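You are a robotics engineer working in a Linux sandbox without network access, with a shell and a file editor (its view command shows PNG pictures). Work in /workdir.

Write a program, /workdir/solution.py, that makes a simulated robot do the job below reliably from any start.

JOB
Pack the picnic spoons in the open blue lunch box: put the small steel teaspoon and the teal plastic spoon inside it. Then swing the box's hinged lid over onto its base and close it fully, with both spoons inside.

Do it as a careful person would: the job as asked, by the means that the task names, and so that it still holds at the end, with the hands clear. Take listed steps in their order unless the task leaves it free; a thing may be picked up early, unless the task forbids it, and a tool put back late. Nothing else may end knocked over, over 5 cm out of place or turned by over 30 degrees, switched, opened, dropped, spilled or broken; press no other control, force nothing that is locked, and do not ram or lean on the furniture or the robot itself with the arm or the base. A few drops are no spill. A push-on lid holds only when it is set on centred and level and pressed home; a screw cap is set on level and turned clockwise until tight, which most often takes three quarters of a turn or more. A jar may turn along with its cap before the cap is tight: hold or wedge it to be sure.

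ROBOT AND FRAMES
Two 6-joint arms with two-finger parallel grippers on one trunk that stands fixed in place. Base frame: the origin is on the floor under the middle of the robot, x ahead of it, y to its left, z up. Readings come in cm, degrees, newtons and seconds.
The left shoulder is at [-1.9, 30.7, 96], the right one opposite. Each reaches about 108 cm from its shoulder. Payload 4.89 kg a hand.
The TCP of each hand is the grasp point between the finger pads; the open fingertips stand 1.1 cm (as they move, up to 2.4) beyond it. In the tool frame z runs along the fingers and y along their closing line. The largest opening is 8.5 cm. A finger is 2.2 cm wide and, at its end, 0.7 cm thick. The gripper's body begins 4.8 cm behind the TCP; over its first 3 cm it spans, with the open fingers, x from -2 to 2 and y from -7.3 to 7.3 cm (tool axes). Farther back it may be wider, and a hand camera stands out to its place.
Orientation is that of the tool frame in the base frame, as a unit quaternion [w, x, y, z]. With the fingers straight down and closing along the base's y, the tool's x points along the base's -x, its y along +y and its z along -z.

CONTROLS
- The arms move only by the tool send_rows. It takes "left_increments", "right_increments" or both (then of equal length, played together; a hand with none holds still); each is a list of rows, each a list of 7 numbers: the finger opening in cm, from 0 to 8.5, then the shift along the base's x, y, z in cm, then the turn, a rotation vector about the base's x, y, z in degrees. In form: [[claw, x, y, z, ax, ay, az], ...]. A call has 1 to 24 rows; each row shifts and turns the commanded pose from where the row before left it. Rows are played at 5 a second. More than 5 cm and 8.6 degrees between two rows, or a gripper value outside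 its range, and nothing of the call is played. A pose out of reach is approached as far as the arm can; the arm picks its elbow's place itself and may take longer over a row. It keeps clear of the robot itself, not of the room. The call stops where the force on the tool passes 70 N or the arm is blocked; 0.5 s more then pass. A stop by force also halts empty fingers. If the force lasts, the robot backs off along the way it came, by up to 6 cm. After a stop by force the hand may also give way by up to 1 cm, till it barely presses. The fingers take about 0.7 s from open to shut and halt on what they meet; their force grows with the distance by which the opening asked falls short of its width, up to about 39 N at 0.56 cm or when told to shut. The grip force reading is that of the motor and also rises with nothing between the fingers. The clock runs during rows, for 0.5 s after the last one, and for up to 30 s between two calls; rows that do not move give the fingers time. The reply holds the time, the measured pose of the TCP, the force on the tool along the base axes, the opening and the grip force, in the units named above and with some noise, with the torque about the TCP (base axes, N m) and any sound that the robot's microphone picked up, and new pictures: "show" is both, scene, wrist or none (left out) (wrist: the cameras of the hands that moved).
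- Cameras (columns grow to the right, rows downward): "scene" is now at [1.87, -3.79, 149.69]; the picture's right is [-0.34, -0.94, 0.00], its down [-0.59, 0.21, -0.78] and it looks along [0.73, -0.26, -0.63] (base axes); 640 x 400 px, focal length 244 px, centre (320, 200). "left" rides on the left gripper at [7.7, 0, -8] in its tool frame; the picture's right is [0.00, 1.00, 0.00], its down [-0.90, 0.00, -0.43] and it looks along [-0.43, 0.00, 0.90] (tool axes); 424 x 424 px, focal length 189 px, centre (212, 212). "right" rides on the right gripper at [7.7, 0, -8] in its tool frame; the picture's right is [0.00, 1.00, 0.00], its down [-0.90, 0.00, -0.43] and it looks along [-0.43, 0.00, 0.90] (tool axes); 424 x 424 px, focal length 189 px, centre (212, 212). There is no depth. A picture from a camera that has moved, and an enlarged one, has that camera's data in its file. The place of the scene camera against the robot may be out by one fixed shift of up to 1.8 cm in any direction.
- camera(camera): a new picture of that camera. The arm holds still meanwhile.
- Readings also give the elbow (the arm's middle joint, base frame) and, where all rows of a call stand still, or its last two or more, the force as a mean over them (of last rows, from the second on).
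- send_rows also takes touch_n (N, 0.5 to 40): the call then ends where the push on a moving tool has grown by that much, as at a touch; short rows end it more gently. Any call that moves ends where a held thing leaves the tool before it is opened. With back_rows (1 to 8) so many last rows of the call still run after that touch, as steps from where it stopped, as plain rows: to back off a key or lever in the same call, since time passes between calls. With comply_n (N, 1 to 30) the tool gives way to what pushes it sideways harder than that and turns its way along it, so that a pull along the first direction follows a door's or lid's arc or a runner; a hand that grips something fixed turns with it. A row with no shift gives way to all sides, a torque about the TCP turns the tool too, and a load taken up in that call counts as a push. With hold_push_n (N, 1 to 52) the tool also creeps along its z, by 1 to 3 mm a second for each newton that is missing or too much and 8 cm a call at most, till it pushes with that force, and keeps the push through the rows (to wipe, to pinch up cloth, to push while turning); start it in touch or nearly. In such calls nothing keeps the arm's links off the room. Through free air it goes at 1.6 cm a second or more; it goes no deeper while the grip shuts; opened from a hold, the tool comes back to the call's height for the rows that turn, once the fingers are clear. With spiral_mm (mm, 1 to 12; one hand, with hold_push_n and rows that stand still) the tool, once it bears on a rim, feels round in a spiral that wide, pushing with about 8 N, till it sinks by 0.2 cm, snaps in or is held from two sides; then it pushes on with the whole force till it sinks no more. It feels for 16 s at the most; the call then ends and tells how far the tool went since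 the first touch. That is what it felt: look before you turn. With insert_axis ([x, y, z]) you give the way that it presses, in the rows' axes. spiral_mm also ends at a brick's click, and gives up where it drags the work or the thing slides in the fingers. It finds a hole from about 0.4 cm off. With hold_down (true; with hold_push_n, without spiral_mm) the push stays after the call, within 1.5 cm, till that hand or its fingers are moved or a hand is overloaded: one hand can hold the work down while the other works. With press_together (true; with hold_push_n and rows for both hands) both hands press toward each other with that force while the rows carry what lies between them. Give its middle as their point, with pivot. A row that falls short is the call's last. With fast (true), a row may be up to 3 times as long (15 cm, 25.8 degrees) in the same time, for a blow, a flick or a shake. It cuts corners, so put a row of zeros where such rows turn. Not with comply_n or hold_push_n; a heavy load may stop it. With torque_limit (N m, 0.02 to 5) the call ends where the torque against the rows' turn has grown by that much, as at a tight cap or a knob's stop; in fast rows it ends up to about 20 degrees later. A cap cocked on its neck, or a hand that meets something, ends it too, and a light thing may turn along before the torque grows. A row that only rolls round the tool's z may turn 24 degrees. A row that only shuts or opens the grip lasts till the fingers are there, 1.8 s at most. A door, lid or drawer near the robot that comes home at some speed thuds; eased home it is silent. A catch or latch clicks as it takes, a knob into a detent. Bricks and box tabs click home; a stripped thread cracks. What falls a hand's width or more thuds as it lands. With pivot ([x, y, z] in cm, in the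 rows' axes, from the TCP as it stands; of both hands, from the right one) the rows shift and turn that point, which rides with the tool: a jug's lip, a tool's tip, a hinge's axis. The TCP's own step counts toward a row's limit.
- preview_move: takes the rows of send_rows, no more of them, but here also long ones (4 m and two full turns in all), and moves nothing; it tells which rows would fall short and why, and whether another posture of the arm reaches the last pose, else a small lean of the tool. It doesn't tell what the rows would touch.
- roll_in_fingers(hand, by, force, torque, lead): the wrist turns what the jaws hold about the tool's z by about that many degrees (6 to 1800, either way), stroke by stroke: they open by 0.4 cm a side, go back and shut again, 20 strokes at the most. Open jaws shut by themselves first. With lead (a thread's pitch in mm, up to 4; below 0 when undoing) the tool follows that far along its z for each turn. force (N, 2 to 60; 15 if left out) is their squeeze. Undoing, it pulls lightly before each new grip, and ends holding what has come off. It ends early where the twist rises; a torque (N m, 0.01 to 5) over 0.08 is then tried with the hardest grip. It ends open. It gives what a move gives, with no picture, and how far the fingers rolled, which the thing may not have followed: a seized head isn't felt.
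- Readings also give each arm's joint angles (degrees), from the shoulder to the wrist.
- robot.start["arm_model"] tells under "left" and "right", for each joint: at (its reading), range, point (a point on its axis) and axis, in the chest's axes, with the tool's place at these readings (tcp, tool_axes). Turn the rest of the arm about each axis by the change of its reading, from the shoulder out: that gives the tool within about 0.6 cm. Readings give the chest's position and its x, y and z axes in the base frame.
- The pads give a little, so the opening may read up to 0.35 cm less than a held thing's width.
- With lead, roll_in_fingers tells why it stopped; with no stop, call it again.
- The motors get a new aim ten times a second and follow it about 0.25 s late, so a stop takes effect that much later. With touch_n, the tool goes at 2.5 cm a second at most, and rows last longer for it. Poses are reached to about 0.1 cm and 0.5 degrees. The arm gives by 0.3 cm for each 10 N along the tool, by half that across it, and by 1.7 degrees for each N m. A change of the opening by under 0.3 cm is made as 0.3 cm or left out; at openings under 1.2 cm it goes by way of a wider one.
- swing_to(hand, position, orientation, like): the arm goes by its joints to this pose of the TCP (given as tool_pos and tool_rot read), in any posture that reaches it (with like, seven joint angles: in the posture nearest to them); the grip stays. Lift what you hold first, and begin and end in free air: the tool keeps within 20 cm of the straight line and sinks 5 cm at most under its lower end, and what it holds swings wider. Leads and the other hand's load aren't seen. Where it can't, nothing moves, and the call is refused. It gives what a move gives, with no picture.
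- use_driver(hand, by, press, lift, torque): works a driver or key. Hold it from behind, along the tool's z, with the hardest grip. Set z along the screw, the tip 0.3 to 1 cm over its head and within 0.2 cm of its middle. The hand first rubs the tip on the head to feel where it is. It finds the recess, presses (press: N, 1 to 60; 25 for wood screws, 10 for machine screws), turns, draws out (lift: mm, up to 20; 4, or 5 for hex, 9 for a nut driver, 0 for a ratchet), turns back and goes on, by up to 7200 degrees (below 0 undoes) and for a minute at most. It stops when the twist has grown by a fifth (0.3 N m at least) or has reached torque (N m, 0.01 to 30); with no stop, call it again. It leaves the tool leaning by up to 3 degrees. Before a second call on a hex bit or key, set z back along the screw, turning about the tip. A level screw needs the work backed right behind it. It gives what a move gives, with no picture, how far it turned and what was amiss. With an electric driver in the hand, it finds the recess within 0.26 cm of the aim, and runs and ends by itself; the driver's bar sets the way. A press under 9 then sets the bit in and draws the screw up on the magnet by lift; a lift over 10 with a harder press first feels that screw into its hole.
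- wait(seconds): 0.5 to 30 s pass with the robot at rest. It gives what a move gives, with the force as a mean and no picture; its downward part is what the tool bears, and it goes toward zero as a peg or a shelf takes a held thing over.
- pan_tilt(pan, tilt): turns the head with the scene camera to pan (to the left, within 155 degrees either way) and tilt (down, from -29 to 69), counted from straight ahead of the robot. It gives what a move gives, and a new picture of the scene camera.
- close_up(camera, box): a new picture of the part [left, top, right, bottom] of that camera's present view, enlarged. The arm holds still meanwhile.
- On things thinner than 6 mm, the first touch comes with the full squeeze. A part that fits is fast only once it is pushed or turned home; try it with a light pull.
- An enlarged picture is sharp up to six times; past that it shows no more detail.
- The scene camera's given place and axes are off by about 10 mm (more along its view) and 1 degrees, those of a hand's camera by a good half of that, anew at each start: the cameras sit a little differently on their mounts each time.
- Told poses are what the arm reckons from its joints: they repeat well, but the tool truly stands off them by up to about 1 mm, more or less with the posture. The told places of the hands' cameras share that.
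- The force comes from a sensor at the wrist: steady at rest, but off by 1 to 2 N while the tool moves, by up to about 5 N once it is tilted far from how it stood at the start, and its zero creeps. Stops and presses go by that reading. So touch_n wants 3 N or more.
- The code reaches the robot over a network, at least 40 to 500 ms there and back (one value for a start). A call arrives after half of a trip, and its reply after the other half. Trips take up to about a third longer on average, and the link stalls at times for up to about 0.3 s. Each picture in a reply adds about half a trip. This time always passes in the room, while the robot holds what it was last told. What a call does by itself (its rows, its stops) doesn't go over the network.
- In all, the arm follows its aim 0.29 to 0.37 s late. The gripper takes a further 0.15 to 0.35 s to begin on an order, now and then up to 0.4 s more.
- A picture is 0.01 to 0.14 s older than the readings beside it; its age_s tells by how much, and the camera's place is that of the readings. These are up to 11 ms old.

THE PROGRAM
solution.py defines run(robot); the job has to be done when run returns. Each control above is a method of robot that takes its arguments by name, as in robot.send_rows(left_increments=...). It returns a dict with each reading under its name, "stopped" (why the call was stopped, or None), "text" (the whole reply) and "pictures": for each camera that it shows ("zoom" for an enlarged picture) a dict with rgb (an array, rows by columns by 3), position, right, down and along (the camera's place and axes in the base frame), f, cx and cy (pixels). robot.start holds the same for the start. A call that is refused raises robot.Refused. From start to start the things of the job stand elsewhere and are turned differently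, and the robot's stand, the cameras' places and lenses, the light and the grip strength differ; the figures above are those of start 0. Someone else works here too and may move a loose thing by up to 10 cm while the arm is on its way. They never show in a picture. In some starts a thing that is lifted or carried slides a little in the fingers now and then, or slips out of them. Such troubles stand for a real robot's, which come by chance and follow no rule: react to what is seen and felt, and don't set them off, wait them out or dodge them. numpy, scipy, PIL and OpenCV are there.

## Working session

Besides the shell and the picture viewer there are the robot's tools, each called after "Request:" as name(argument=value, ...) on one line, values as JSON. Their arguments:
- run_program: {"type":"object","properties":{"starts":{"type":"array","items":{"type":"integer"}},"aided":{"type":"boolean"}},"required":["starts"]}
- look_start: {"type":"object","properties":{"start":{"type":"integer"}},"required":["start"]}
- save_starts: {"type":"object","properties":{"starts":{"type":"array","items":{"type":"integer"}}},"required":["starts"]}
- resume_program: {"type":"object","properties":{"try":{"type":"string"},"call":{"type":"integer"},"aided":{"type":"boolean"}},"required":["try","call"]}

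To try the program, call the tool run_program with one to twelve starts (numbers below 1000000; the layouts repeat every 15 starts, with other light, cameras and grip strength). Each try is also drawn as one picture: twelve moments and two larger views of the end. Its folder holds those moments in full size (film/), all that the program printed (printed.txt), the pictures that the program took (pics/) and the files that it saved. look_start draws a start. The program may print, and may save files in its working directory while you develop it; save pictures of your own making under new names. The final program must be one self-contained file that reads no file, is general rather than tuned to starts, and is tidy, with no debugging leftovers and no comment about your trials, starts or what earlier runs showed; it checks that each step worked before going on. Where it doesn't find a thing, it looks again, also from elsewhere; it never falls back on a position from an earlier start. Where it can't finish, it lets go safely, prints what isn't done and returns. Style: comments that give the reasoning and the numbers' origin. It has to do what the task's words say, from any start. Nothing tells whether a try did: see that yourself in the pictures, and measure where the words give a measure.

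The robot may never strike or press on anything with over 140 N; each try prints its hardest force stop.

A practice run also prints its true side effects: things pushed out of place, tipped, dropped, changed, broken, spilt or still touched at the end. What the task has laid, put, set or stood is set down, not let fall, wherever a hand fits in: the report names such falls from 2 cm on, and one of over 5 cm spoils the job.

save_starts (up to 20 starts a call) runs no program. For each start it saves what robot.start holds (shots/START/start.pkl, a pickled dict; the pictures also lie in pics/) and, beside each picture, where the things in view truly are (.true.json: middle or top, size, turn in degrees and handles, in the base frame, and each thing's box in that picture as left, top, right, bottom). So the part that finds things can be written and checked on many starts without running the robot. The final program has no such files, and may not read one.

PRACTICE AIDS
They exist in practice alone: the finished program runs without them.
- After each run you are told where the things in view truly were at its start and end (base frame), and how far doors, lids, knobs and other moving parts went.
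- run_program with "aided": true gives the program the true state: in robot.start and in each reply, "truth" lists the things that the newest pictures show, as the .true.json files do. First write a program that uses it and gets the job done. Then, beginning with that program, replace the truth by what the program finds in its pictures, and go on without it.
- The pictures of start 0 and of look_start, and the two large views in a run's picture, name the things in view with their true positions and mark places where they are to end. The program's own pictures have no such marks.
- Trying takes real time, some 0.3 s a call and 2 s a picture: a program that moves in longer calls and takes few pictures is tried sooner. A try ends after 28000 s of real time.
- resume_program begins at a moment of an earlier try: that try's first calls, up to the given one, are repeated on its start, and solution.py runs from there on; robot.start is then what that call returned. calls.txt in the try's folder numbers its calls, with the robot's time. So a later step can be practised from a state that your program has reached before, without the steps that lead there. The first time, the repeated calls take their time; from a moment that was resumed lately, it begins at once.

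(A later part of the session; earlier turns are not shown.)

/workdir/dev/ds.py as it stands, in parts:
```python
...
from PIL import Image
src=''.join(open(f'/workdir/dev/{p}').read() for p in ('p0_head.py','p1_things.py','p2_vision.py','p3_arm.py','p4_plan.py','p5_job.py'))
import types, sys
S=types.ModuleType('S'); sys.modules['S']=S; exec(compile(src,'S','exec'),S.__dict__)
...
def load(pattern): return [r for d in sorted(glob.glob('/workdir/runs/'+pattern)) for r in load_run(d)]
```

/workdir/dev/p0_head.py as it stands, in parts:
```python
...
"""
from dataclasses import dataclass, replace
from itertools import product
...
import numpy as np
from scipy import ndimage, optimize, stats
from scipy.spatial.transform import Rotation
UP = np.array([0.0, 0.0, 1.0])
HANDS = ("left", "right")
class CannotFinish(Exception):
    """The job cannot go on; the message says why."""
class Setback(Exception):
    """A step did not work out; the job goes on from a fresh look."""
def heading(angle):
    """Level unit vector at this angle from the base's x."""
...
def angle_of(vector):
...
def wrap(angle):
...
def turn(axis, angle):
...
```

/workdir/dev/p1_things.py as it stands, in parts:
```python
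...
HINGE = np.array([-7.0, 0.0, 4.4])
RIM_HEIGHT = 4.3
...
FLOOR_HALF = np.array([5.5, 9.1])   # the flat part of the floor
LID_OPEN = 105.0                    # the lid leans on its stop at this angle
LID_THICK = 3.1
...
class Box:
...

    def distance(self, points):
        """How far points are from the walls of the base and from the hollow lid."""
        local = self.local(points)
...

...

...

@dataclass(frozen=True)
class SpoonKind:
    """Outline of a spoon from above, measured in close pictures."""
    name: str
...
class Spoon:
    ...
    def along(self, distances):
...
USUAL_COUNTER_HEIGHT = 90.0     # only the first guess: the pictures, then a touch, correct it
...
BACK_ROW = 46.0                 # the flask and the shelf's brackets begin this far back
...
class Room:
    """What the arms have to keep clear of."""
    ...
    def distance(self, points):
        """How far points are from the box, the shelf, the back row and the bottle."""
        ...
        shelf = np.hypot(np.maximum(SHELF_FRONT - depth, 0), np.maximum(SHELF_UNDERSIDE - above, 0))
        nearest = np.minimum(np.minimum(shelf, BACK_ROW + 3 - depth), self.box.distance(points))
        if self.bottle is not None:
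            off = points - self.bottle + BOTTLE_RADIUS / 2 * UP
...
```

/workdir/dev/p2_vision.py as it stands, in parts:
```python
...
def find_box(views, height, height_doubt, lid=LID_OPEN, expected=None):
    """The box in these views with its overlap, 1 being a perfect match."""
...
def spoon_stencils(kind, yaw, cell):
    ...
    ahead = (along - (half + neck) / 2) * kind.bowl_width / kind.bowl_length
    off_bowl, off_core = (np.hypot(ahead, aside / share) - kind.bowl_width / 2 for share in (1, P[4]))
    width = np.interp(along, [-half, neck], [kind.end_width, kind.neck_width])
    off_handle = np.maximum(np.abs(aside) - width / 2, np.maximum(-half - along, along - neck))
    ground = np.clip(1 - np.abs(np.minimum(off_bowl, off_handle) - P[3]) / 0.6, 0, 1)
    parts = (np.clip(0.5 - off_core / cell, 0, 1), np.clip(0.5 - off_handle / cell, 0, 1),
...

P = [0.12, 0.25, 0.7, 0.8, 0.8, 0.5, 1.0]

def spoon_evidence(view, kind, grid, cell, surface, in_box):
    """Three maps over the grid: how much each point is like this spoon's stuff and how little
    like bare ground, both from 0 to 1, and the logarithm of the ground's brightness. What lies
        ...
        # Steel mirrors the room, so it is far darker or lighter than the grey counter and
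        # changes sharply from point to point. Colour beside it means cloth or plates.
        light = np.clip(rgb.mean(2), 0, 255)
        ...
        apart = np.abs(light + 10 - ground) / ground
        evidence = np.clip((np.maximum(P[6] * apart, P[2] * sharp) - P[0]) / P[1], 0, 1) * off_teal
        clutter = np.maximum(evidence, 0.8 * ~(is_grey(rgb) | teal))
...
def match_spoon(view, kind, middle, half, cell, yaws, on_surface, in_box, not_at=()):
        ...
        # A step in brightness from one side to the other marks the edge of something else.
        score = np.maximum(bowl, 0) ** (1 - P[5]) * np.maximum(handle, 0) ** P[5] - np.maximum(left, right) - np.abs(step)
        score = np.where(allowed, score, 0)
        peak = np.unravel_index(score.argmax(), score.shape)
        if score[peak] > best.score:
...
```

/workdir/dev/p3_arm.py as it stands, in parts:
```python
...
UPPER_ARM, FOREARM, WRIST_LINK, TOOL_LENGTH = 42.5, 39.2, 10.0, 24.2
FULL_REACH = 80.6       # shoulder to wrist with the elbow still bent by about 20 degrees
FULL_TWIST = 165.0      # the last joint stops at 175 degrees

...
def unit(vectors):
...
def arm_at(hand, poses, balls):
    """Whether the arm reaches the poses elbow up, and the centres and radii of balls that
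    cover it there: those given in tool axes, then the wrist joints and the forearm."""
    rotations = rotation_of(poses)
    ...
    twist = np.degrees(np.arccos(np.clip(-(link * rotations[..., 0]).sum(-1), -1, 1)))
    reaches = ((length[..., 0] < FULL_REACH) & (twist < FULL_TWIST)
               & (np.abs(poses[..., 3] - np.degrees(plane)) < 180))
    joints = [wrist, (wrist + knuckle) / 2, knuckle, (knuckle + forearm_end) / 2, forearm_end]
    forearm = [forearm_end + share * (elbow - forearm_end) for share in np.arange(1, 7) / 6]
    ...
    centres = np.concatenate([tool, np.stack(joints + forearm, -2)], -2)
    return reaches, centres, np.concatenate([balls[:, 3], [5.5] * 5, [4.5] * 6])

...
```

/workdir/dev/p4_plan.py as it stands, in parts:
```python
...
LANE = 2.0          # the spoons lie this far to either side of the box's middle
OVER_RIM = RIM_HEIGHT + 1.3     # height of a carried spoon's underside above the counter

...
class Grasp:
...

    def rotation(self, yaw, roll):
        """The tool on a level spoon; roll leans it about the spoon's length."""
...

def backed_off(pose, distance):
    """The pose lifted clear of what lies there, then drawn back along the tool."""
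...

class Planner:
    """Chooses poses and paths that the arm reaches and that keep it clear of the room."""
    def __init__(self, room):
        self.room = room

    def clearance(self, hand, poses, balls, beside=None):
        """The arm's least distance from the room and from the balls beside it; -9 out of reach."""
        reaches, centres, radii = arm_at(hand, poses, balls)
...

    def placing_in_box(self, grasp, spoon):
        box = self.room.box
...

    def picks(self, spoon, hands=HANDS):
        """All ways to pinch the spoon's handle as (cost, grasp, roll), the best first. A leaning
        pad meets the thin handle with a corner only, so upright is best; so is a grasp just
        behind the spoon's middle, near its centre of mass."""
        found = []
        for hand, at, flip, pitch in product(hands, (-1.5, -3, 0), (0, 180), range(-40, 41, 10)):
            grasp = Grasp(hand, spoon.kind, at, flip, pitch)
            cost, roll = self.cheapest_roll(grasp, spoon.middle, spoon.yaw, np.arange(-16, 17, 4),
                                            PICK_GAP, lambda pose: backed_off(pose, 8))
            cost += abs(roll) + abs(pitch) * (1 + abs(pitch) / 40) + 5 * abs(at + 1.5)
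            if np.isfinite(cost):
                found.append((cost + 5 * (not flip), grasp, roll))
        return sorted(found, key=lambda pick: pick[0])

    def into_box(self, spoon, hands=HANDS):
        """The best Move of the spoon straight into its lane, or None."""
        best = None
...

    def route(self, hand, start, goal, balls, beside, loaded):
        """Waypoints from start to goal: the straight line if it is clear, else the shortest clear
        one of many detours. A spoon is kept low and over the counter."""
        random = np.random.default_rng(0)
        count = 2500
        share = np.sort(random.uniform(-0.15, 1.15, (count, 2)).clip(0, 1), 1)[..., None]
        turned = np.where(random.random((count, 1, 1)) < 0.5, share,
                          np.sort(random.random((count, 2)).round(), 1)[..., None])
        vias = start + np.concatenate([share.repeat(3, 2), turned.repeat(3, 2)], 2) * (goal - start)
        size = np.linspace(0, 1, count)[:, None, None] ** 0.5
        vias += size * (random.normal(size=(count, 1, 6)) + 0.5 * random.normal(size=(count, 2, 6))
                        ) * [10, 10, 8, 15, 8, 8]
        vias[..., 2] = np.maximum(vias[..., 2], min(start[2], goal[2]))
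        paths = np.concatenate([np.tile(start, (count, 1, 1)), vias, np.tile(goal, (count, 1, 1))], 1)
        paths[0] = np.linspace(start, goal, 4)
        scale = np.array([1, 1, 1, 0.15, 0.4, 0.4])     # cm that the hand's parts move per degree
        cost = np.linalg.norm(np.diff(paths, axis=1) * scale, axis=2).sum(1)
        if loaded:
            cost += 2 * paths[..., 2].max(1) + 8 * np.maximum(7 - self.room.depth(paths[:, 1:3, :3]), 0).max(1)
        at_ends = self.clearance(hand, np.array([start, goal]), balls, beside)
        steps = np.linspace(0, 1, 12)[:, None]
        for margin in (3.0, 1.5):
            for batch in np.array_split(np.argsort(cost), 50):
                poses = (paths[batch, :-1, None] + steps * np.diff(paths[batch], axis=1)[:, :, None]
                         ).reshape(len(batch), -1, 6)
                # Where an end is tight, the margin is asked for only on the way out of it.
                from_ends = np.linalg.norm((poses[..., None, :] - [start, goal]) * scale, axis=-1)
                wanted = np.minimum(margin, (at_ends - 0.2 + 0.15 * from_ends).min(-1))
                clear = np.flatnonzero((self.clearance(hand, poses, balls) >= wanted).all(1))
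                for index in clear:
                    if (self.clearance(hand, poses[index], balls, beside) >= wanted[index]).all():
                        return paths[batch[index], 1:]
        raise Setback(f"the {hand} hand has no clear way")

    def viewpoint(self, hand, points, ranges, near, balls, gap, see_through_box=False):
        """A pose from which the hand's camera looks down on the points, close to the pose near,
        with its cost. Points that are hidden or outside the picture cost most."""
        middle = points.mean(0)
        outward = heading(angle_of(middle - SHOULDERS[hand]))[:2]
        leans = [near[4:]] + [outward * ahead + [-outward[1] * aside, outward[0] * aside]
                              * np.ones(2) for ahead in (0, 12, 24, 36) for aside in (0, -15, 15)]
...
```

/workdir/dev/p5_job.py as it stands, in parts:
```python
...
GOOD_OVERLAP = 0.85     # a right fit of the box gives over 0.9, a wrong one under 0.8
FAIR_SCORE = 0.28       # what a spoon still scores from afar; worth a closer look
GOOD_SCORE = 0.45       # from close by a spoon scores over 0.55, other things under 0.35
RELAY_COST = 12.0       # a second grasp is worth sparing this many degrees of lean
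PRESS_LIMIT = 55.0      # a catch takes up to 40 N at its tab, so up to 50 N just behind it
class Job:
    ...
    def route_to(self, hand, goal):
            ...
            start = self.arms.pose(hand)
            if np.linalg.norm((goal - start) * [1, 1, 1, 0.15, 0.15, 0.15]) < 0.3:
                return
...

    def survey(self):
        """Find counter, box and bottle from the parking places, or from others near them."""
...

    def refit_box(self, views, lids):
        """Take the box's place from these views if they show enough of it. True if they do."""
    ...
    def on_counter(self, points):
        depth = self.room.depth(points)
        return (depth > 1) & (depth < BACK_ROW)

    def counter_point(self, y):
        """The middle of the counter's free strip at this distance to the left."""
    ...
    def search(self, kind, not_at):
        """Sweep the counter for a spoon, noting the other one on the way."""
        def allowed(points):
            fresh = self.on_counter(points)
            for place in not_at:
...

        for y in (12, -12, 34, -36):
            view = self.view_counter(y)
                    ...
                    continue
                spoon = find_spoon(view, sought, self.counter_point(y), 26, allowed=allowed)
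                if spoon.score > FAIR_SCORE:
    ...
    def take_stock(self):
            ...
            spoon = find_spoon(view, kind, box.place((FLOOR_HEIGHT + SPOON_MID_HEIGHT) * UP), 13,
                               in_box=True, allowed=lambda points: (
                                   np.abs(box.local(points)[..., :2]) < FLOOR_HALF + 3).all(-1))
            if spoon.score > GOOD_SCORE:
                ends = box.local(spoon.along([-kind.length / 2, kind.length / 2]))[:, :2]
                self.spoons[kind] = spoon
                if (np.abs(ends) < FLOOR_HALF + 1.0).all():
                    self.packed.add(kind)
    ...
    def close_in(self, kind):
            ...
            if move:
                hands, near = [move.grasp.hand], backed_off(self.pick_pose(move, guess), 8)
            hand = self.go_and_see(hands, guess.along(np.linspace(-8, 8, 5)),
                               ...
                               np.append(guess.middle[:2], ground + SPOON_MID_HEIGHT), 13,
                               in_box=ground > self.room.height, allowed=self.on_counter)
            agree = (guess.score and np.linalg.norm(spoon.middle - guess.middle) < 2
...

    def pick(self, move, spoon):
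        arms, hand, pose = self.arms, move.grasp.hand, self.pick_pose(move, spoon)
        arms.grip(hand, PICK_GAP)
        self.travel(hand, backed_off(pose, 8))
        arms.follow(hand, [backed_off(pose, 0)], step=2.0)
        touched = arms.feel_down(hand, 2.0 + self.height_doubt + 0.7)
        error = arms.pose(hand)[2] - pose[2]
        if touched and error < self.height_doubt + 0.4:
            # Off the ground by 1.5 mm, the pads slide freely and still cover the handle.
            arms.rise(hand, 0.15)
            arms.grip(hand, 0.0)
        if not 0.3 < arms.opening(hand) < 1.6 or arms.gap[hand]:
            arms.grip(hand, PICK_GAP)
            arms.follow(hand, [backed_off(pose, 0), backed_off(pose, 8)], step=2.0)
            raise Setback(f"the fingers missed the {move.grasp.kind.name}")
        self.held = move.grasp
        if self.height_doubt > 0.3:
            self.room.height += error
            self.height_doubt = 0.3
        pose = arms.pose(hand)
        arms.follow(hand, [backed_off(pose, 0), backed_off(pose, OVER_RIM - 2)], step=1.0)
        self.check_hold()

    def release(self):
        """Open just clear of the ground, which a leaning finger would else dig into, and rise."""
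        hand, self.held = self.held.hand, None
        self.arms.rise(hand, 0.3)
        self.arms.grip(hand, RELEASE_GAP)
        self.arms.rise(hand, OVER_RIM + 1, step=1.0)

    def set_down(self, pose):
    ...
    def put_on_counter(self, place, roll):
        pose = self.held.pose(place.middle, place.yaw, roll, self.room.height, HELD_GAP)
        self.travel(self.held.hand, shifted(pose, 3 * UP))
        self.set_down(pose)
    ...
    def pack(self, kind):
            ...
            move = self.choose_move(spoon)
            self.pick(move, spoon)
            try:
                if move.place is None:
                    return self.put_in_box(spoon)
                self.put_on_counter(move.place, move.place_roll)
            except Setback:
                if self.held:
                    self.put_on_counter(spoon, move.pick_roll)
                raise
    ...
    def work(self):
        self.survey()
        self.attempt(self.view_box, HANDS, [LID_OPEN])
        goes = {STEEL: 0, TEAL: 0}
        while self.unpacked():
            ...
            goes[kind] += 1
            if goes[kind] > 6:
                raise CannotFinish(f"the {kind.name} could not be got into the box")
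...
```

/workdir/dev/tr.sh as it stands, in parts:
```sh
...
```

```bash
cd /workdir/dev; python3 - <<'E'
import re
def sub(f,a,b,n=1):
    s=open(f).read(); assert s.count(a)>=1,(f,a); 
    if n==1: assert s.count(a)==1,(f,a,s.count(a))
    open(f,'w').write(s.replace(a,b))
def between(f,a,b,new):
    s=open(f).read(); i=s.index(a); j=s.index(b,i); open(f,'w').write(s[:i]+new+s[j:])
# vision
f='p2_vision.py'
sub(f,"\nP = [0.12, 0.25, 0.7, 0.8, 0.8, 0.5, 1.0]\n\n","\n\n")
sub(f,"for share in (1, P[4]))","\n                          for share in (1, 0.8))")
sub(f,"kind.bowl_width / 2 \n","kind.bowl_width / 2\n")
sub(f,"off_handle) - P[3]) / 0.6","off_handle) - 1.0) / 0.6")
sub(f,"np.clip((np.maximum(P[6] * apart, P[2] * sharp) - P[0]) / P[1], 0, 1) * off_teal","np.clip(np.maximum(3 * apart, 8 * sharp) - 0.75, 0, 1) * off_teal")
sub(f,"""changes sharply from point to point. Colour beside it means cloth or plates.""","""changes sharply from point to point: by over 25 % and 9 %, which the counter's grain
        # stays under. Colour beside it means cloth or plates.""")
sub(f,"""        score = np.maximum(bowl, 0) ** (1 - P[5]) * np.maximum(handle, 0) ** P[5] - np.maximum(left, right) - np.abs(step)
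        score = np.where(allowed, score, 0)
""","""        score = np.maximum(bowl, 0) ** 0.6 * np.maximum(handle, 0) ** 0.4
        score = np.where(allowed, score - np.maximum(left, right) - np.abs(step), 0)
""")
# things
f='p1_things.py'
between(f,"    def distance(self, points):\n        \"\"\"How far points are from the walls","\n\n@dataclass(frozen",'''    def distance(self, points, with_base=True):
        """How far points are from the hollow lid and from the walls of the base."""
        local = self.local(points)
        in_lid = (local - HINGE) @ turn("y", -self.lid) - [7, 0, 0]

        def past_wall(p, half):
            q = np.abs(p[..., :2]) - (np.array(half) - 2.5)
            return np.linalg.norm(np.maximum(q, 0), axis=-1) + np.minimum(q.max(-1), 0) - 2.5

        wall, depth = past_wall(in_lid, (6.9, 10.4)), in_lid[..., 2]
        nearest = np.minimum(
            np.hypot(wall, np.maximum(np.abs(depth - LID_THICK / 2) - LID_THICK / 2, 0)),
            np.hypot(np.maximum(wall, 0), depth - LID_THICK))
        if with_base:
            nearest = np.minimum(nearest, np.hypot(past_wall(local, (6.7, 10.2)),
                                                   np.maximum(local[..., 2] - RIM_HEIGHT, 0)))
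        return nearest - 0.2    # the walls' thickness
''')
sub(f,'''    def distance(self, points):
        """How far points are from the box, the shelf''','''    def distance(self, points, with_base=True):
        """How far points are from the box, the shelf''')
sub(f,"        nearest = np.minimum(np.minimum(shelf, BACK_ROW + 3 - depth), self.box.distance(points))","""        nearest = np.minimum(np.minimum(shelf, BACK_ROW + 3 - depth),
                             self.box.distance(points, with_base))""")
# arm
f='p3_arm.py'
sub(f,"""FULL_REACH = 80.6       # shoulder to wrist with the elbow still bent by about 20 degrees
FULL_TWIST = 165.0      # the last joint stops at 175 degrees""","""FULL_REACH = 81.0       # shoulder to wrist with the elbow still bent by 15 degrees
FULL_TWIST = 172.0      # the last joint stops at 175 degrees""")
sub(f,'''    """Whether the arm reaches the poses elbow up, and the centres and radii of balls that
    cover it there: those given in tool axes, then the wrist joints and the forearm."""''','''    """The arm at these poses, elbow up: the slack in its joints, and the centres and radii of
    balls that cover it (those given in tool axes, then the wrist joints and the forearm).
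    The slack is weighed like a clearance: 0.25 cm of reach or 2.5 degrees count as 1 cm."""''')
sub(f,"""    reaches = ((length[..., 0] < FULL_REACH) & (twist < FULL_TWIST)
               & (np.abs(poses[..., 3] - np.degrees(plane)) < 180))
""","""    slack = np.minimum(4 * (FULL_REACH - length[..., 0]), 0.4 * (FULL_TWIST - twist))
    slack = np.where(np.abs(poses[..., 3] - np.degrees(plane)) < 180, slack, -9.0)
""")
sub(f,"    return reaches, centres,","    return slack, centres,")
# plan
f='p4_plan.py'
sub(f,"OVER_RIM = RIM_HEIGHT + 1.3     # height of a carried spoon's underside above the counter","""OVER_RIM = RIM_HEIGHT + 0.9     # height of a carried spoon's underside above the counter
APPROACH = 10.0     # the hand comes down on a spoon from this height""")
between(f,"def backed_off(","class Planner",'''def backed_off(pose, height):
    """The pose lifted 2 cm, clear of what lies there, then drawn back along the tool until it
    is this much higher."""
    axis = rotation_of(pose)[:, 2]
    return shifted(pose, 2.0 * UP + (height - 2.0) * axis / axis[2])


def stride(start, end):
    """Length of a move. The hand's parts go about 0.15 cm for a degree of yaw, 0.4 for lean."""
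    return np.linalg.norm((end - start) * [1, 1, 1, 0.15, 0.4, 0.4], axis=-1)


def lean_turned(poses, sign):
    """The poses with their lean turned by their yaw: -1 takes it into the axes of the turning
    hand, +1 back into those of the base."""
    lean = (poses[..., 4:5] + 1j * poses[..., 5:]) * np.exp(1j * sign * np.radians(poses[..., 3:4]))
    return np.concatenate([poses[..., :4], lean.real, lean.imag], -1)


''')
between(f,"    def clearance(","    def placing_in_box",'''    def clearance(self, hand, poses, balls, beside=None, with_base=True):
        """The arm's least distance from its limits, the room and the balls beside it."""
        slack, centres, radii = arm_at(hand, poses, balls)
        free = np.minimum(slack, (self.room.distance(centres, with_base) - radii).min(-1))
        # Only the pads and a held spoon may come down to the counter.
        centres, radii = centres[..., radii > 1.6, :], radii[radii > 1.6]
        free = np.minimum(free, (centres[..., 2] - radii).min(-1) - self.room.height)
        if beside is not None:
            apart = spatial.distance.cdist(centres.reshape(-1, 3), beside[0]) - beside[1]
            free = np.minimum(free, (apart.min(1).reshape(centres.shape[:-1]) - radii).min(-1) - 2)
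        return free

    def cheapest_roll(self, grasp, middle, yaw, roll_costs, gap, approach):
        """The best lean about the spoon for coming down on this place, after its cost. Costs are
        in degrees of lean. Coming nearer than 2.5 cm to something adds some; 0.6 cm is the least,
        which is how well the box's place is known."""
        rolls = list(roll_costs)
        ground = ground_under(self.room, middle + grasp.at * heading(yaw))
        poses = [grasp.pose(middle, yaw, roll, ground, gap) for roll in rolls]
        ways = np.array([np.linspace(pose, approach(pose), 4) for pose in poses])
        free = self.clearance(grasp.hand, ways, hand_balls(gap)).min(1)
        cost = list(roll_costs.values()) + np.where(free > 0.6, 10 * (2.5 - free).clip(0), np.inf)
        return cost.min(), rolls[cost.argmin()]

    def placing(self, grasp, spoon, middle, yaws):
        """Cost, roll and yaw for setting the spoon down there. A roll costs little here, as it
        only tips the narrow spoon about its length; among equal yaws the nearer one wins."""
        roll_costs, options = {roll: abs(roll) / 2 for roll in range(-28, 29, 4)}, []
        for yaw in yaws:
            cost, roll = self.cheapest_roll(grasp, middle, yaw, roll_costs, RELEASE_GAP,
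                                            lambda pose: shifted(pose, (OVER_RIM + 1) * UP))
            options.append((cost + 0.02 * abs(wrap(yaw - spoon.yaw)), roll, yaw))
        return min(options)

''')
between(f,"    def picks(","    def into_box",'''    def picks(self, spoon, hands=HANDS):
        """All ways to pinch the spoon's handle as (cost, grasp, roll), the best first. Upright is
        best: pitched pads meet the thin handle with a corner only, and a roll, which lifts one
        pad, is worse. So is a grasp far from the centre of mass, just behind the middle."""
        roll_costs = {roll: abs(roll) * (2 + abs(roll) / 6) for roll in range(-16, 17, 4)}
        found = []
        for hand, at, flip, pitch in product(hands, (-1.5, -3, 0), (0, 180), range(-40, 41, 10)):
            grasp = Grasp(hand, spoon.kind, at, flip, pitch)
            cost, roll = self.cheapest_roll(grasp, spoon.middle, spoon.yaw, roll_costs, PICK_GAP,
                                            lambda pose: backed_off(pose, APPROACH))
            cost += abs(pitch) * (1 + abs(pitch) / 40) + 5 * abs(at + 1.5) + 5 * (not flip)
            if np.isfinite(cost):
                found.append((cost, grasp, roll))
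        return sorted(found, key=lambda pick: pick[0])

''')
between(f,"    def route(","    def viewpoint",'''    def route(self, hand, start, goal, balls, beside, loaded):
        """Waypoints from start to goal: the straight line if it is clear, else by way of the best
        one or two of many scattered poses.

        A move costs its length, and more where it comes within 3 cm of something. A held spoon
        stays level, as the lean then turns with the hand, and so passes over the box's rim. In
        case it slips, it is kept low and away from the counter's edge."""
        ends = lean_turned(np.array([start, goal]), -loaded)
        low = ends[:, 2].min()
        least = min(0.8, self.clearance(hand, np.array([start, goal]), balls, beside,
                                        not loaded).min() - 0.3)

        def cost(a, b):
            poses = lean_turned(np.linspace(a, b, 16, axis=-2), loaded)
            free = self.clearance(hand, poses, balls, beside, not loaded)
            extra = 0.5 * (3 - free).clip(0) ** 3
            if loaded:
                extra += 0.4 * (poses[..., 2] - low) + (8 - self.room.depth(poses[..., :3])).clip(0)
            return np.where(free.min(-1) > least, stride(a, b) * (1 + extra.mean(-1)), np.inf)

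        best, path = cost(*ends), ends
        if best > 1.1 * stride(*ends) + 1:
            random, count = np.random.default_rng(0), 500
            # Shift and turn get on independently, so that either may come first.
            shares = random.uniform(-0.3, 1.3, (count, 2)).clip(0, 1).repeat(3, 1)
            spread = random.random((count, 1)) * [16, 16, 14, 25, 3 if loaded else 12, 12]
            vias = ends[0] + shares * (ends[1] - ends[0]) + spread * random.normal(size=(count, 6))
            vias[:, 2] = vias[:, 2].clip(low)
            out, back = cost(ends[0], vias), cost(vias, ends[1])
            if (out + back).min() < best:
                best, path = (out + back).min(), [ends[0], vias[(out + back).argmin()], ends[1]]
            # Pairs are tried in the order of what they cost at the least.
            bound = out[:, None] + stride(vias[:, None], vias) + back
            for batch, pairs in enumerate(np.argsort(bound, axis=None).reshape(-1, 250)[:60]):
                a, b = np.unravel_index(pairs, bound.shape)
                if bound[a[0], b[0]] >= best or (batch > 3 and np.isfinite(best)):
                    break
                total = out[a] + cost(vias[a], vias[b]) + back[b]
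                if total.min() < best:
                    pair = total.argmin()
                    best, path = total[pair], [ends[0], vias[a[pair]], vias[b[pair]], ends[1]]
        if not np.isfinite(best):
            raise Setback(f"the {hand} hand has no clear way")
        return lean_turned(np.vstack([np.linspace(a, b, 2 + int(abs(b[3] - a[3]) / 21))[1:]
                                      for a, b in zip(path, path[1:])]), loaded)

''')
sub('p0_head.py',"from scipy import ndimage, optimize, stats","from scipy import ndimage, optimize, spatial, stats")
# job
f='p5_job.py'
between(f,"FAIR_SCORE =","RELAY_COST",'''FAIR_SCORE = 0.4        # from afar a spoon still scores 0.5; this is worth a closer look
GOOD_SCORE = 0.54       # from close by a spoon scores over 0.6, other things under 0.5
''')
sub(f,"if np.linalg.norm((goal - start) * [1, 1, 1, 0.15, 0.15, 0.15]) < 0.3:","if stride(start, goal) < 0.4:")
between(f,"    def survey(","    def refit_box",'''    def furnish(self, views, box):
        """Set the room up from wide views, with the counter at the box's foot. True if done."""
        edge = find_front_edge(views, box.origin[2])
        if edge:
            self.room = Room(*edge, box.origin[2], box, find_bottle(views, box.origin[2]))
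            self.plan = Planner(self.room)
        return bool(edge)

    def survey(self):
        """Find counter, box and bottle from the parking places, or from others near them."""
        for hand in HANDS:
            self.arms.follow(hand, [PARKED[hand]])
            self.arms.calibrate(hand)
            self.arms.grip(hand, 0.0)
        for change in ([0, 0, 0, 0, 0, 0], [0, 0, 4, 0, 10, 0], [0, 0, 4, 0, -14, 0]):
            for hand in HANDS:
                self.arms.follow(hand, [PARKED[hand] + change])
            views = [self.arms.look(hand) for hand in HANDS]
            box, overlap = find_box(views, USUAL_COUNTER_HEIGHT, self.height_doubt)
            if overlap > GOOD_OVERLAP - 0.1 and self.furnish(views, box):
                # The box's size in a nearer view gives the counter's height better.
                self.height_doubt = 1.5
                self.attempt(self.view_box, HANDS, [LID_OPEN])
                self.furnish(views, self.room.box)
                return
        raise CannotFinish("the open lunch box was not found on the counter")

''')
sub(f,"        self.survey()\n        self.attempt(self.view_box, HANDS, [LID_OPEN])\n","        self.survey()\n")
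sub(f,"return (depth > 1) & (depth < BACK_ROW)","return (depth > 0.8) & (depth < BACK_ROW)")
between(f,"        def allowed(points):\n            fresh","        for y in (12,","")
sub(f,"""self.counter_point(y), 26, allowed=allowed)""","""self.counter_point(y), 26, self.on_counter,
                                   not_at=not_at)""")
sub(f,"""                               in_box=True, allowed=lambda points: (
                                   np.abs(box.local(points)[..., :2]) < FLOOR_HALF + 3).all(-1))""","""                               self.in_box, in_box=True)""")
sub(f,"""    def counter_point(self, y):""","""    def in_box(self, points):
        return (np.abs(self.room.box.local(points)[..., :2]) < FLOOR_HALF + 1.0).all(-1)

    def counter_point(self, y):""")
sub(f,"""                ends = box.local(spoon.along([-kind.length / 2, kind.length / 2]))[:, :2]
                self.spoons[kind] = spoon
                if (np.abs(ends) < FLOOR_HALF + 1.0).all():""","""                self.spoons[kind] = spoon
                if self.in_box(spoon.along([-kind.length / 2, kind.length / 2])).all():""")
sub(f,"in_box=ground > self.room.height, allowed=self.on_counter)","self.on_counter, in_box=ground > self.room.height)")
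sub(f,"hands, near = [move.grasp.hand], backed_off(self.pick_pose(move, guess), 8)","hands, near = [move.grasp.hand], backed_off(self.pick_pose(move, guess), APPROACH)")
between(f,"    def pick(self","    def release",'''    def pick(self, move, spoon):
        arms, hand, pose = self.arms, move.grasp.hand, self.pick_pose(move, spoon)
        arms.grip(hand, PICK_GAP)
        self.travel(hand, backed_off(pose, APPROACH))
        arms.follow(hand, [backed_off(pose, 2)], step=2.0)
        touched = arms.feel_down(hand, 2.0 + self.height_doubt + 0.7)
        error = arms.pose(hand)[2] - pose[2]
        if touched and error < self.height_doubt + 0.4:
            # Upright pads slide freely 1.5 mm off the ground and still cover the handle. Rolled
            # ones shut along a slope, so they are set down lightly to end as low as can be.
            arms.rise(hand, 0.15 - 2.0 * np.sin(np.radians(abs(move.pick_roll))))
            arms.grip(hand, 0.0)
        if not 0.3 < arms.opening(hand) < 1.6 or arms.gap[hand]:
            arms.rise(hand, 0.5)
            arms.grip(hand, PICK_GAP)
            arms.follow(hand, [backed_off(pose, 2), backed_off(pose, APPROACH)], step=2.0)
            raise Setback(f"the fingers missed the {move.grasp.kind.name}")
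        self.held = move.grasp
        if self.height_doubt > 0.3:
            self.room.height += error
            self.height_doubt = 0.3
        # A spoon at the counter's edge is brought in over the counter as it is lifted.
        pose = arms.pose(hand)
        inward = shifted(pose, np.clip(6 - self.room.depth(spoon.middle), 0, 5) * self.room.inward)
        if self.plan.clearance(hand, inward, self.balls(hand)) > 1:
            pose = inward
        arms.follow(hand, [backed_off(pose, 2), backed_off(pose, OVER_RIM)], step=1.0)
        self.check_hold()

''')
sub(f,"self.travel(self.held.hand, shifted(pose, 3 * UP))","self.travel(self.held.hand, shifted(pose, OVER_RIM * UP))")
sub(f,"if goes[kind] > 6:","if goes[kind] > 8:")
E
./build.sh dev
cat > tp.py <<'E'
from ds import *
import time,json
np.set_printoptions(precision=0,suppress=True)
E={0:(53.5,2.9),1:(56.7,7),2:(52.7,1.8),3:(65.3,4.9),4:(78.6,-3.5),5:(58.9,4.3),6:(53.7,2.1),7:(60.4,1.6),8:(53.8,-1.3),9:(58.3,6.5),10:(55.2,-.3),11:(58.7,3.8),12:(72,0),13:(56.6,-1.2),14:(55.6,-3.1)}
def layout(s):
    T={t['name']:t for t in json.load(open(f'../shots/{s}/pics/000_scene.true.json'))['things']}
    lid=T['lunch box lid']; piv=np.array(lid['pivot']); fr=S.unit((piv-lid['centre'])*[1,1,0])
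    o=piv+7*fr; o[2]=91
    room=S.Room(np.array([E[s][0],0,91]),S.heading(E[s][1]),91.,S.Box(o,float(S.angle_of(fr))),np.array(T['lid']['centre']) if 'lid' in T else None)
    return room,[S.Spoon(k,np.array(T[n]['centre']),T[n]['yaw']) for k,n in((S.STEEL,'teaspoon'),(S.TEAL,'teal plastic spoon'))]
def carry(P,m,x):
    g=m.grasp; a=S.backed_off(g.pose(x.middle,x.yaw,m.pick_roll,91,0.8),S.OVER_RIM)
    c,r,y=P.placing_in_box(g,x); b=S.shifted(g.pose(S.lane_middle(P.room.box,x.kind),y,r,91.4,0.8),(S.OVER_RIM-.4)*S.UP)
    o=S.other(g.hand); bes=S.arm_at(o,S.PARKED[o],S.hand_balls(0))[1:]; t=time.process_time()
    try: w=P.route(g.hand,a,b,g.balls(),bes,True)
    except S.Setback: return 'NOWAY'
    w=np.vstack([a,w]); d=np.vstack([np.linspace(p,q,12) for p,q in zip(w,w[1:])])
    return f'r{r} len{S.stride(w[:-1],w[1:]).sum():.0f}/{S.stride(a,b):.0f} up{w[:,2].max()-max(a[2],b[2]):.1f} dep{P.room.depth(w[:,:3]).min():.0f} cl{P.clearance(g.hand,d,g.balls(),bes,False).min():.1f} {time.process_time()-t:.1f}s'
if __name__=='__main__':
  for s in range(15):
    room,sp=layout(s); P=S.Planner(room); out=f'{s}:'
    for x in sp:
        m=P.into_box(x)
        out+=f' | {m.cost:.0f} {m.grasp.hand[0]} at{m.grasp.at} f{m.grasp.flip} p{m.grasp.pitch} r{m.pick_roll} '+carry(P,m,x) if m else ' | none'
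    h,ps=P.lid_swing(); h2,p=P.lid_press(S.PARKED)
    print(out,'| lid',h[0],ps[1][4:],'press',h2[0],p[1][4:])
E
python3 tp.py
```

```text
1539 ../solution.py
0: | 12 r at-1.5 f180 p0 r0 r12 len25/25 up0.0 dep13 cl3.6 0.0s | 15 r at-1.5 f180 p0 r0 r-8 len50/50 up0.0 dep7 cl4.8 0.0s | lid r [0. 0.] press r [0. 0.]
1: | 11 l at-1.5 f180 p0 r0 r-12 len29/29 up0.0 dep10 cl3.6 0.0s | 11 l at-1.5 f180 p0 r0 r12 len35/35 up0.0 dep10 cl4.2 0.0s | lid r [0. 0.] press r [0. 0.]
2: | 11 r at-1.5 f180 p0 r0 r-12 len45/38 up0.0 dep5 cl2.8 0.7s | 41 r at0 f180 p-10 r4 r-12 len65/57 up0.0 dep12 cl2.1 0.6s | lid r [8. 2.] press r [0. 0.]
3: | 12 r at-1.5 f180 p0 r0 r-12 len30/29 up0.0 dep7 cl3.6 0.4s | 28 l at-1.5 f180 p10 r0 r-12 len44/44 up0.0 dep11 cl4.2 0.0s | lid r [0. 0.] press r [0. 0.]
4: | 129 l at-3 f180 p30 r-12 NOWAY | 71 l at-1.5 f0 p-30 r0 r-12 len49/37 up0.0 dep-7 cl0.8 0.6s | lid r [23.  8.] press r [15.  4.]
5: | 22 r at-1.5 f180 p0 r-4 r-12 len30/26 up0.0 dep16 cl2.5 0.6s | 43 r at-1.5 f180 p-20 r0 r-12 len49/47 up0.0 dep11 cl2.9 0.4s | lid l [ 26. -19.] press r [0. 0.]
6: | 11 r at-1.5 f180 p0 r0 r12 len35/32 up0.0 dep5 cl3.6 0.6s | 24 l at-1.5 f180 p10 r0 r-12 len60/56 up0.0 dep18 cl3.4 0.4s | lid r [0. 0.] press r [0. 0.]
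7: | 24 r at-1.5 f180 p-10 r0 r12 len28/26 up0.0 dep9 cl2.3 0.4s | 18 l at-1.5 f180 p0 r0 r12 len45/43 up0.0 dep11 cl2.7 0.5s | lid r [0. 0.] press r [0. 0.]
8: | 11 r at-1.5 f180 p0 r0 r12 len32/32 up0.0 dep9 cl3.6 0.0s | 12 r at-1.5 f180 p0 r0 r12 len41/41 up0.0 dep14 cl4.2 0.0s | lid r [0. 0.] press r [0. 0.]
9: | 56 r at-1.5 f180 p0 r8 r-12 len81/21 up15.0 dep6 cl0.7 1.3s | 15 l at-1.5 f180 p0 r0 r-8 len40/31 up0.0 dep19 cl1.8 0.6s | lid r [0. 0.] press r [0. 0.]
10: | 37 l at0 f180 p-10 r0 r12 len61/22 up0.0 dep4 cl0.9 1.1s | 23 r at-1.5 f180 p10 r0 r12 len51/39 up0.0 dep-2 cl2.0 0.5s | lid r [0. 0.] press r [0. 0.]
11: | 24 l at-1.5 f180 p10 r0 r-12 len44/44 up0.0 dep15 cl2.3 0.0s | 49 r at0 f180 p-20 r0 r12 len51/51 up0.0 dep8 cl4.4 0.0s | lid r [8. 2.] press r [0. 0.]
12: | 76 l at-1.5 f0 p-30 r0 r8 len57/43 up0.0 dep1 cl1.6 0.6s | 31 r at0 f180 p-10 r0 r-12 len32/25 up0.0 dep2 cl1.0 0.6s | lid l [ 26. -19.] press r [0. 0.]
13: | 12 l at-1.5 f180 p0 r0 r-12 len37/35 up0.0 dep2 cl3.6 0.7s | 54 r at-1.5 f180 p-20 r-4 r12 len41/41 up0.0 dep8 cl4.4 0.0s | lid r [ 8. -2.] press r [0. 0.]
14: | 42 l at-3 f0 p-10 r0 r12 len37/17 up0.0 dep-0 cl0.8 0.7s | 13 l at-1.5 f180 p0 r0 r12 len42/36 up0.0 dep6 cl1.4 0.6s | lid r [7. 3.] press r [0. 0.]
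```

```bash
cd /workdir/dev; cat > ed.py <<'E'
def sub(f,a,b,n=1):
    s=open(f).read(); assert s.count(a)>=1,(f,a)
    if n==1: assert s.count(a)==1,(f,a,s.count(a))
    open(f,'w').write(s.replace(a,b))
def between(f,a,b,new):
    s=open(f).read(); i=s.index(a); j=s.index(b,i); open(f,'w').write(s[:i]+new+s[j:])
P0,P1,P2,P3,P4,P5='p0_head.py','p1_things.py','p2_vision.py','p3_arm.py','p4_plan.py','p5_job.py'
E
python3 - <<'E'
from ed import *
sub(P4,"""                extra += 0.4 * (poses[..., 2] - low) + (8 - self.room.depth(poses[..., :3])).clip(0)
""","""                extra += 0.4 * (poses[..., 2] - low)
                extra += 0.4 * (7 - self.room.depth(poses[..., :3])).clip(0, 9) ** 2
""")
sub(P4,"""        self.room = room

""","""        self.room = room
        self.failures = Counter()   # of each style of grasp, so that the next go tries another

""")
sub(P4,"""    def rotation(self, yaw, roll):""","""    def style(self):
        return self.hand, self.kind, self.flip

    def rotation(self, yaw, roll):""")
sub(P4,"""            if np.isfinite(cost):
                found.append((cost, grasp, roll))""","""            if np.isfinite(cost):
                found.append((cost + 8 * self.failures[grasp.style()], grasp, roll))""")
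sub(P0,"from dataclasses import","from collections import Counter\nfrom dataclasses import")
sub(P5,"""            self.pick(move, spoon)
            try:
                if move.place""","""            try:
                self.pick(move, spoon)
                if move.place""")
sub(P5,"""            except Setback:
                if self.held:""","""            except Setback:
                self.plan.failures[move.grasp.style()] += 1
                if self.held:""")
E
./build.sh dev; python3 tp.py | grep "^4\|^9\|^10\|^12\|^14"
```

```text
1546 ../solution.py
4: | 129 l at-3 f180 p30 r-12 NOWAY | 71 l at-1.5 f0 p-30 r0 r-12 len49/37 up0.0 dep-7 cl0.8 0.6s | lid r [23.  8.] press r [15.  4.]
9: | 56 r at-1.5 f180 p0 r8 r-12 len81/21 up15.0 dep6 cl0.7 1.1s | 15 l at-1.5 f180 p0 r0 r-8 len40/31 up0.0 dep19 cl1.8 0.5s | lid r [0. 0.] press r [0. 0.]
10: | 37 l at0 f180 p-10 r0 r12 len61/22 up0.0 dep4 cl0.9 1.0s | 23 r at-1.5 f180 p10 r0 r12 len52/39 up7.0 dep1 cl1.2 0.5s | lid r [0. 0.] press r [0. 0.]
12: | 76 l at-1.5 f0 p-30 r0 r8 len57/43 up0.0 dep1 cl1.6 0.6s | 31 r at0 f180 p-10 r0 r-12 len32/25 up0.0 dep2 cl1.0 0.5s | lid l [ 26. -19.] press r [0. 0.]
14: | 42 l at-3 f0 p-10 r0 r12 len37/17 up0.0 dep-0 cl0.8 0.6s | 13 l at-1.5 f180 p0 r0 r12 len43/36 up0.0 dep6 cl1.4 0.5s | lid r [7. 3.] press r [0. 0.]
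```

Request:
run_program(starts=[4,9,10,12,13,5], aided=true)

```text
start 4: the program ran to its end; ended at 452 s after 176 calls; force stops 0; side effects: none; picture: runs/011_start4/film.png
truly, at the start (base frame, cm): teaspoon middle [91.9, 4.1, 91.7], turned -105.0 degrees; lunch box top [92.3, -13.2, 91.4], turned -11.0 degrees; teal plastic spoon middle [87.1, 21.3, 91.6], turned -6.0 degrees; lunch box lid middle [94.4, -2.3, 102.0], turned to 105.0 degrees (shut 0.0, open 105.0)
truly, at the end (base frame, cm): teaspoon middle [92.8, 3.1, 91.7], turned -110.0 degrees; lunch box top [92.3, -13.2, 91.4], turned -11.0 degrees; teal plastic spoon middle [91.3, -15.1, 92.1], turned -12.0 degrees; lunch box lid middle [94.4, -2.3, 102.0], turned to 105.0 degrees (shut 0.0, open 105.0)
truly, parts that move: lunch box lid turns from 0 (shut) to 105 (open) degrees: 105 at the start, 105 to 105 on the way, 105 at the end; top dish cupboard drawer slides from 0 (shut) to 475 (open) mm: 0 at the start, 0 to 0 on the way, 0 at the end; second dish cupboard drawer slides from 0 (shut) to 475 (open) mm: 0 at the start, 0 to 0 on the way, 0 at the end; left dish cupboard cupboard door turns from 0 (shut) to 94 (open) degrees: 0 at the start, 0 to 0 on the way, 0 at the end
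Trying again: the fingers missed the steel teaspoon.
Trying again: the fingers missed the steel teaspoon.
Trying again: the fingers missed the steel teaspoon.
Trying again: the fingers missed the steel teaspoon.
Trying again: the fingers missed the steel teaspoon.
Trying again: the fingers missed the steel teaspoon.
Trying again: the fingers missed the steel teaspoon.
Trying again: the fingers missed the steel teaspoon.
Stopped: the steel teaspoon could not be got into the box.
Not done: the steel teaspoon is not in the box; the lid is not shut.

start 9: the program ran to its end; ended at 183 s after 78 calls; force stops 0; side effects: none; picture: runs/011_start9/film.png
truly, at the start (base frame, cm): teaspoon middle [68.1, 11.3, 91.7], turned 45.0 degrees; lunch box top [75.8, -8.1, 91.4], turned 43.0 degrees; teal plastic spoon middle [81.6, 19.5, 91.7], turned -67.0 degrees; lunch box lid middle [68.2, 0.1, 102.0], turned to 105.0 degrees (shut 0.0, open 105.0)
truly, at the end (base frame, cm): lunch box lid middle [76.0, -8.2, 97.7], turned to -0.0 degrees (shut 0.0, open 105.0)
truly, parts that move: lunch box lid turns from 0 (shut) to 105 (open) degrees: 105 at the start, 0 to 105 on the way, -0 at the end; left dish cupboard cupboard door turns from 0 (shut) to 94 (open) degrees: 0 at the start, 0 to 0 on the way, 0 at the end; top dish cupboard drawer slides from 0 (shut) to 475 (open) mm: 0 at the start, 0 to 0 on the way, 0 at the end; second dish cupboard drawer slides from 0 (shut) to 475 (open) mm: 0 at the start, 0 to 0 on the way, 0 at the end
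Done: both spoons are in the lunch box and its lid is latched.

start 10: the program ran to its end; ended at 200 s after 92 calls; force stops 0; side effects: none; picture: runs/011_start10/film.png
truly, at the start (base frame, cm): teaspoon middle [73.3, 1.9, 91.7], turned 93.0 degrees; lunch box top [72.9, -17.8, 91.4], turned -26.0 degrees; teal plastic spoon middle [69.7, 19.6, 91.7], turned -3.0 degrees; lunch box lid middle [77.9, -7.8, 102.0], turned to 105.0 degrees (shut 0.0, open 105.0)
truly, at the end (base frame, cm): lunch box lid middle [72.8, -18.0, 97.7], turned to -0.0 degrees (shut 0.0, open 105.0); lid middle [82.2, -52.3, 112.0], turned 180.0 degrees
truly, parts that move: lunch box lid turns from 0 (shut) to 105 (open) degrees: 105 at the start, -0 to 105 on the way, -0 at the end; top dish cupboard drawer slides from 0 (shut) to 475 (open) mm: 0 at the start, 0 to 0 on the way, 0 at the end; second dish cupboard drawer slides from 0 (shut) to 475 (open) mm: 0 at the start, 0 to 0 on the way, 0 at the end; left dish cupboard cupboard door turns from 0 (shut) to 94 (open) degrees: 0 at the start, 0 to 0 on the way, 0 at the end
Trying again: the steel teaspoon slipped out of the fingers.
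Done: both spoons are in the lunch box and its lid is latched.

start 12: the program ran to its end; ended at 207 s after 99 calls; force stops 0; side effects: none; picture: runs/011_start12/film.png
truly, at the start (base frame, cm): teaspoon middle [87.8, 23.4, 91.7], turned -58.0 degrees; lunch box top [89.4, -17.7, 91.4], turned -31.0 degrees; teal plastic spoon middle [81.0, 3.5, 91.7], turned -169.0 degrees; lunch box lid middle [95.1, -8.1, 102.0], turned to 105.0 degrees (shut 0.0, open 105.0)
truly, at the end (base frame, cm): lunch box lid middle [89.3, -17.9, 97.7], turned to -0.0 degrees (shut 0.0, open 105.0)
truly, parts that move: lunch box lid turns from 0 (shut) to 105 (open) degrees: 105 at the start, 0 to 105 on the way, -0 at the end; top dish cupboard drawer slides from 0 (shut) to 475 (open) mm: 0 at the start, 0 to 0 on the way, 0 at the end; second dish cupboard drawer slides from 0 (shut) to 475 (open) mm: 0 at the start, 0 to 0 on the way, 0 at the end; left dish cupboard cupboard door turns from 0 (shut) to 94 (open) degrees: 0 at the start, 0 to 0 on the way, 0 at the end
Done: both spoons are in the lunch box and its lid is latched.

start 13: the program ran to its end; ended at 212 s after 102 calls; force stops 0; side effects: none; picture: runs/011_start13/film.png
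truly, at the start (base frame, cm): teaspoon middle [58.9, 14.5, 91.7], turned -93.0 degrees; lunch box top [79.1, -9.7, 91.4], turned -137.0 degrees; teal plastic spoon middle [65.8, 30.6, 91.7], turned -80.0 degrees; lunch box lid middle [86.7, -17.8, 102.0], turned to 105.0 degrees (shut 0.0, open 105.0); lid middle [82.4, -32.3, 112.0], turned 179.0 degrees
truly, at the end (base frame, cm): lunch box lid middle [82.5, -10.5, 97.7], turned to -0.0 degrees (shut 0.0, open 105.0); lid middle [82.4, -32.3, 112.0], turned 179.0 degrees
truly, parts that move: lunch box lid turns from 0 (shut) to 105 (open) degrees: 105 at the start, -0 to 105 on the way, -0 at the end; left dish cupboard cupboard door turns from 0 (shut) to 94 (open) degrees: 0 at the start, 0 to 0 on the way, 0 at the end; top dish cupboard drawer slides from 0 (shut) to 475 (open) mm: 0 at the start, 0 to 0 on the way, 0 at the end; second dish cupboard drawer slides from 0 (shut) to 475 (open) mm: 0 at the start, 0 to 0 on the way, 0 at the end
Done: both spoons are in the lunch box and its lid is latched.

start 5: the program ran to its end; ended at 277 s after 116 calls; force stops 0; side effects: none; picture: runs/011_start5/film.png
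truly, at the start (base frame, cm): teaspoon middle [78.4, 6.6, 91.7], turned -37.0 degrees; lunch box top [89.5, -17.3, 91.4], turned -35.0 degrees; teal plastic spoon middle [69.0, 22.3, 91.7], turned 165.0 degrees; lunch box lid middle [96.0, -8.2, 102.0], turned to 105.0 degrees (shut 0.0, open 105.0)
truly, at the end (base frame, cm): lunch box lid middle [89.4, -17.5, 97.7], turned to -0.0 degrees (shut 0.0, open 105.0)
truly, parts that move: lunch box lid turns from 0 (shut) to 105 (open) degrees: 105 at the start, -0 to 105 on the way, -0 at the end; top dish cupboard drawer slides from 0 (shut) to 475 (open) mm: 0 at the start, 0 to 0 on the way, 0 at the end; second dish cupboard drawer slides from 0 (shut) to 475 (open) mm: 0 at the start, 0 to 0 on the way, 0 at the end; left dish cupboard cupboard door turns from 0 (shut) to 94 (open) degrees: 0 at the start, 0 to 0 on the way, 0 at the end
Trying again: the fingers missed the teal spoon.
Done: both spoons are in the lunch box and its lid is latched.
```

```bash
cd /workdir/dev; ./tr.sh 011_start4 "choose_move" 400 | grep -A11 "choose_move.*stee" | grep -v "^pick" | head -75; echo; ./tr.sh 011_start13 "^pack" 400 | grep -B3 "TRUE lunch box \[" | head -40
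```

```text
set_down t 47.1
#29 t51.7 l n19 [81.37, -9.79, 94.01] Fz 1.4 gap 0.76 STOP touch
TRUE teaspoon [80.5, -11.1, 92.2] -137.0 13
TRUE lunch box [79.1, -9.7, 93.2] -137.0 0
--
TRUE teaspoon [84.2, -11.9, 92.1] -133.0 18
TRUE teal [77.6, -8.0, 96.3] -140.0 12
TRUE lunch box lid [90.8, -18.3, 102.0] 105.0 None
TRUE lunch box [82.6, -10.6, 93.1] -133.0 0
--
set_down t 154.5
#73 t159.0 r n19 [82.55, -8.38, 94.21] Fz 1.4 gap 0.84 STOP touch
TRUE teal [81.3, -9.1, 92.1] -134.0 12
TRUE lunch box [82.7, -10.6, 93.1] -133.0 0
--
#84 t182.2 r n24 [82.83, -14.97, 108.91] Fz 1.0 gap 0.0  
TRUE teal [81.2, -8.9, 92.1] -134.0 0
TRUE lunch box lid [82.5, -10.5, 98.0] 2.6 None
TRUE lunch box [82.6, -10.6, 93.1] -133.0 0
--
#89 t188.0 r n4 [79.23, -7.23, 107.21] Fz 0.5 gap 0.0  
#92 t193.3 r n24 [79.28, -7.26, 101.44] Fz 2.0 gap 0.0 STOP touch
TRUE lunch box lid [82.5, -10.5, 98.0] 2.5 None
TRUE lunch box [82.6, -10.6, 93.2] -133.0 0
--
TRUE lunch box lid [82.5, -10.5, 97.7] -0.0 None
#99 t203.0 r n5 [79.24, -7.27, 102.19] Fz 0.3 gap 0.0  
TRUE teal [81.3, -9.0, 92.1] -134.0 0
TRUE lunch box [82.7, -10.7, 93.1] -133.0 0
#100 t205.1 r n9 [79.23, -7.27, 100.87] Fz 1.7 gap 0.0 STOP touch
TRUE lunch box [82.7, -10.7, 93.2] -133.0 0
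#101 t206.4 r n3 [79.24, -7.29, 106.85] Fz 0.7 gap 0.0  
TRUE lunch box [82.7, -10.7, 93.1] -133.0 0
```

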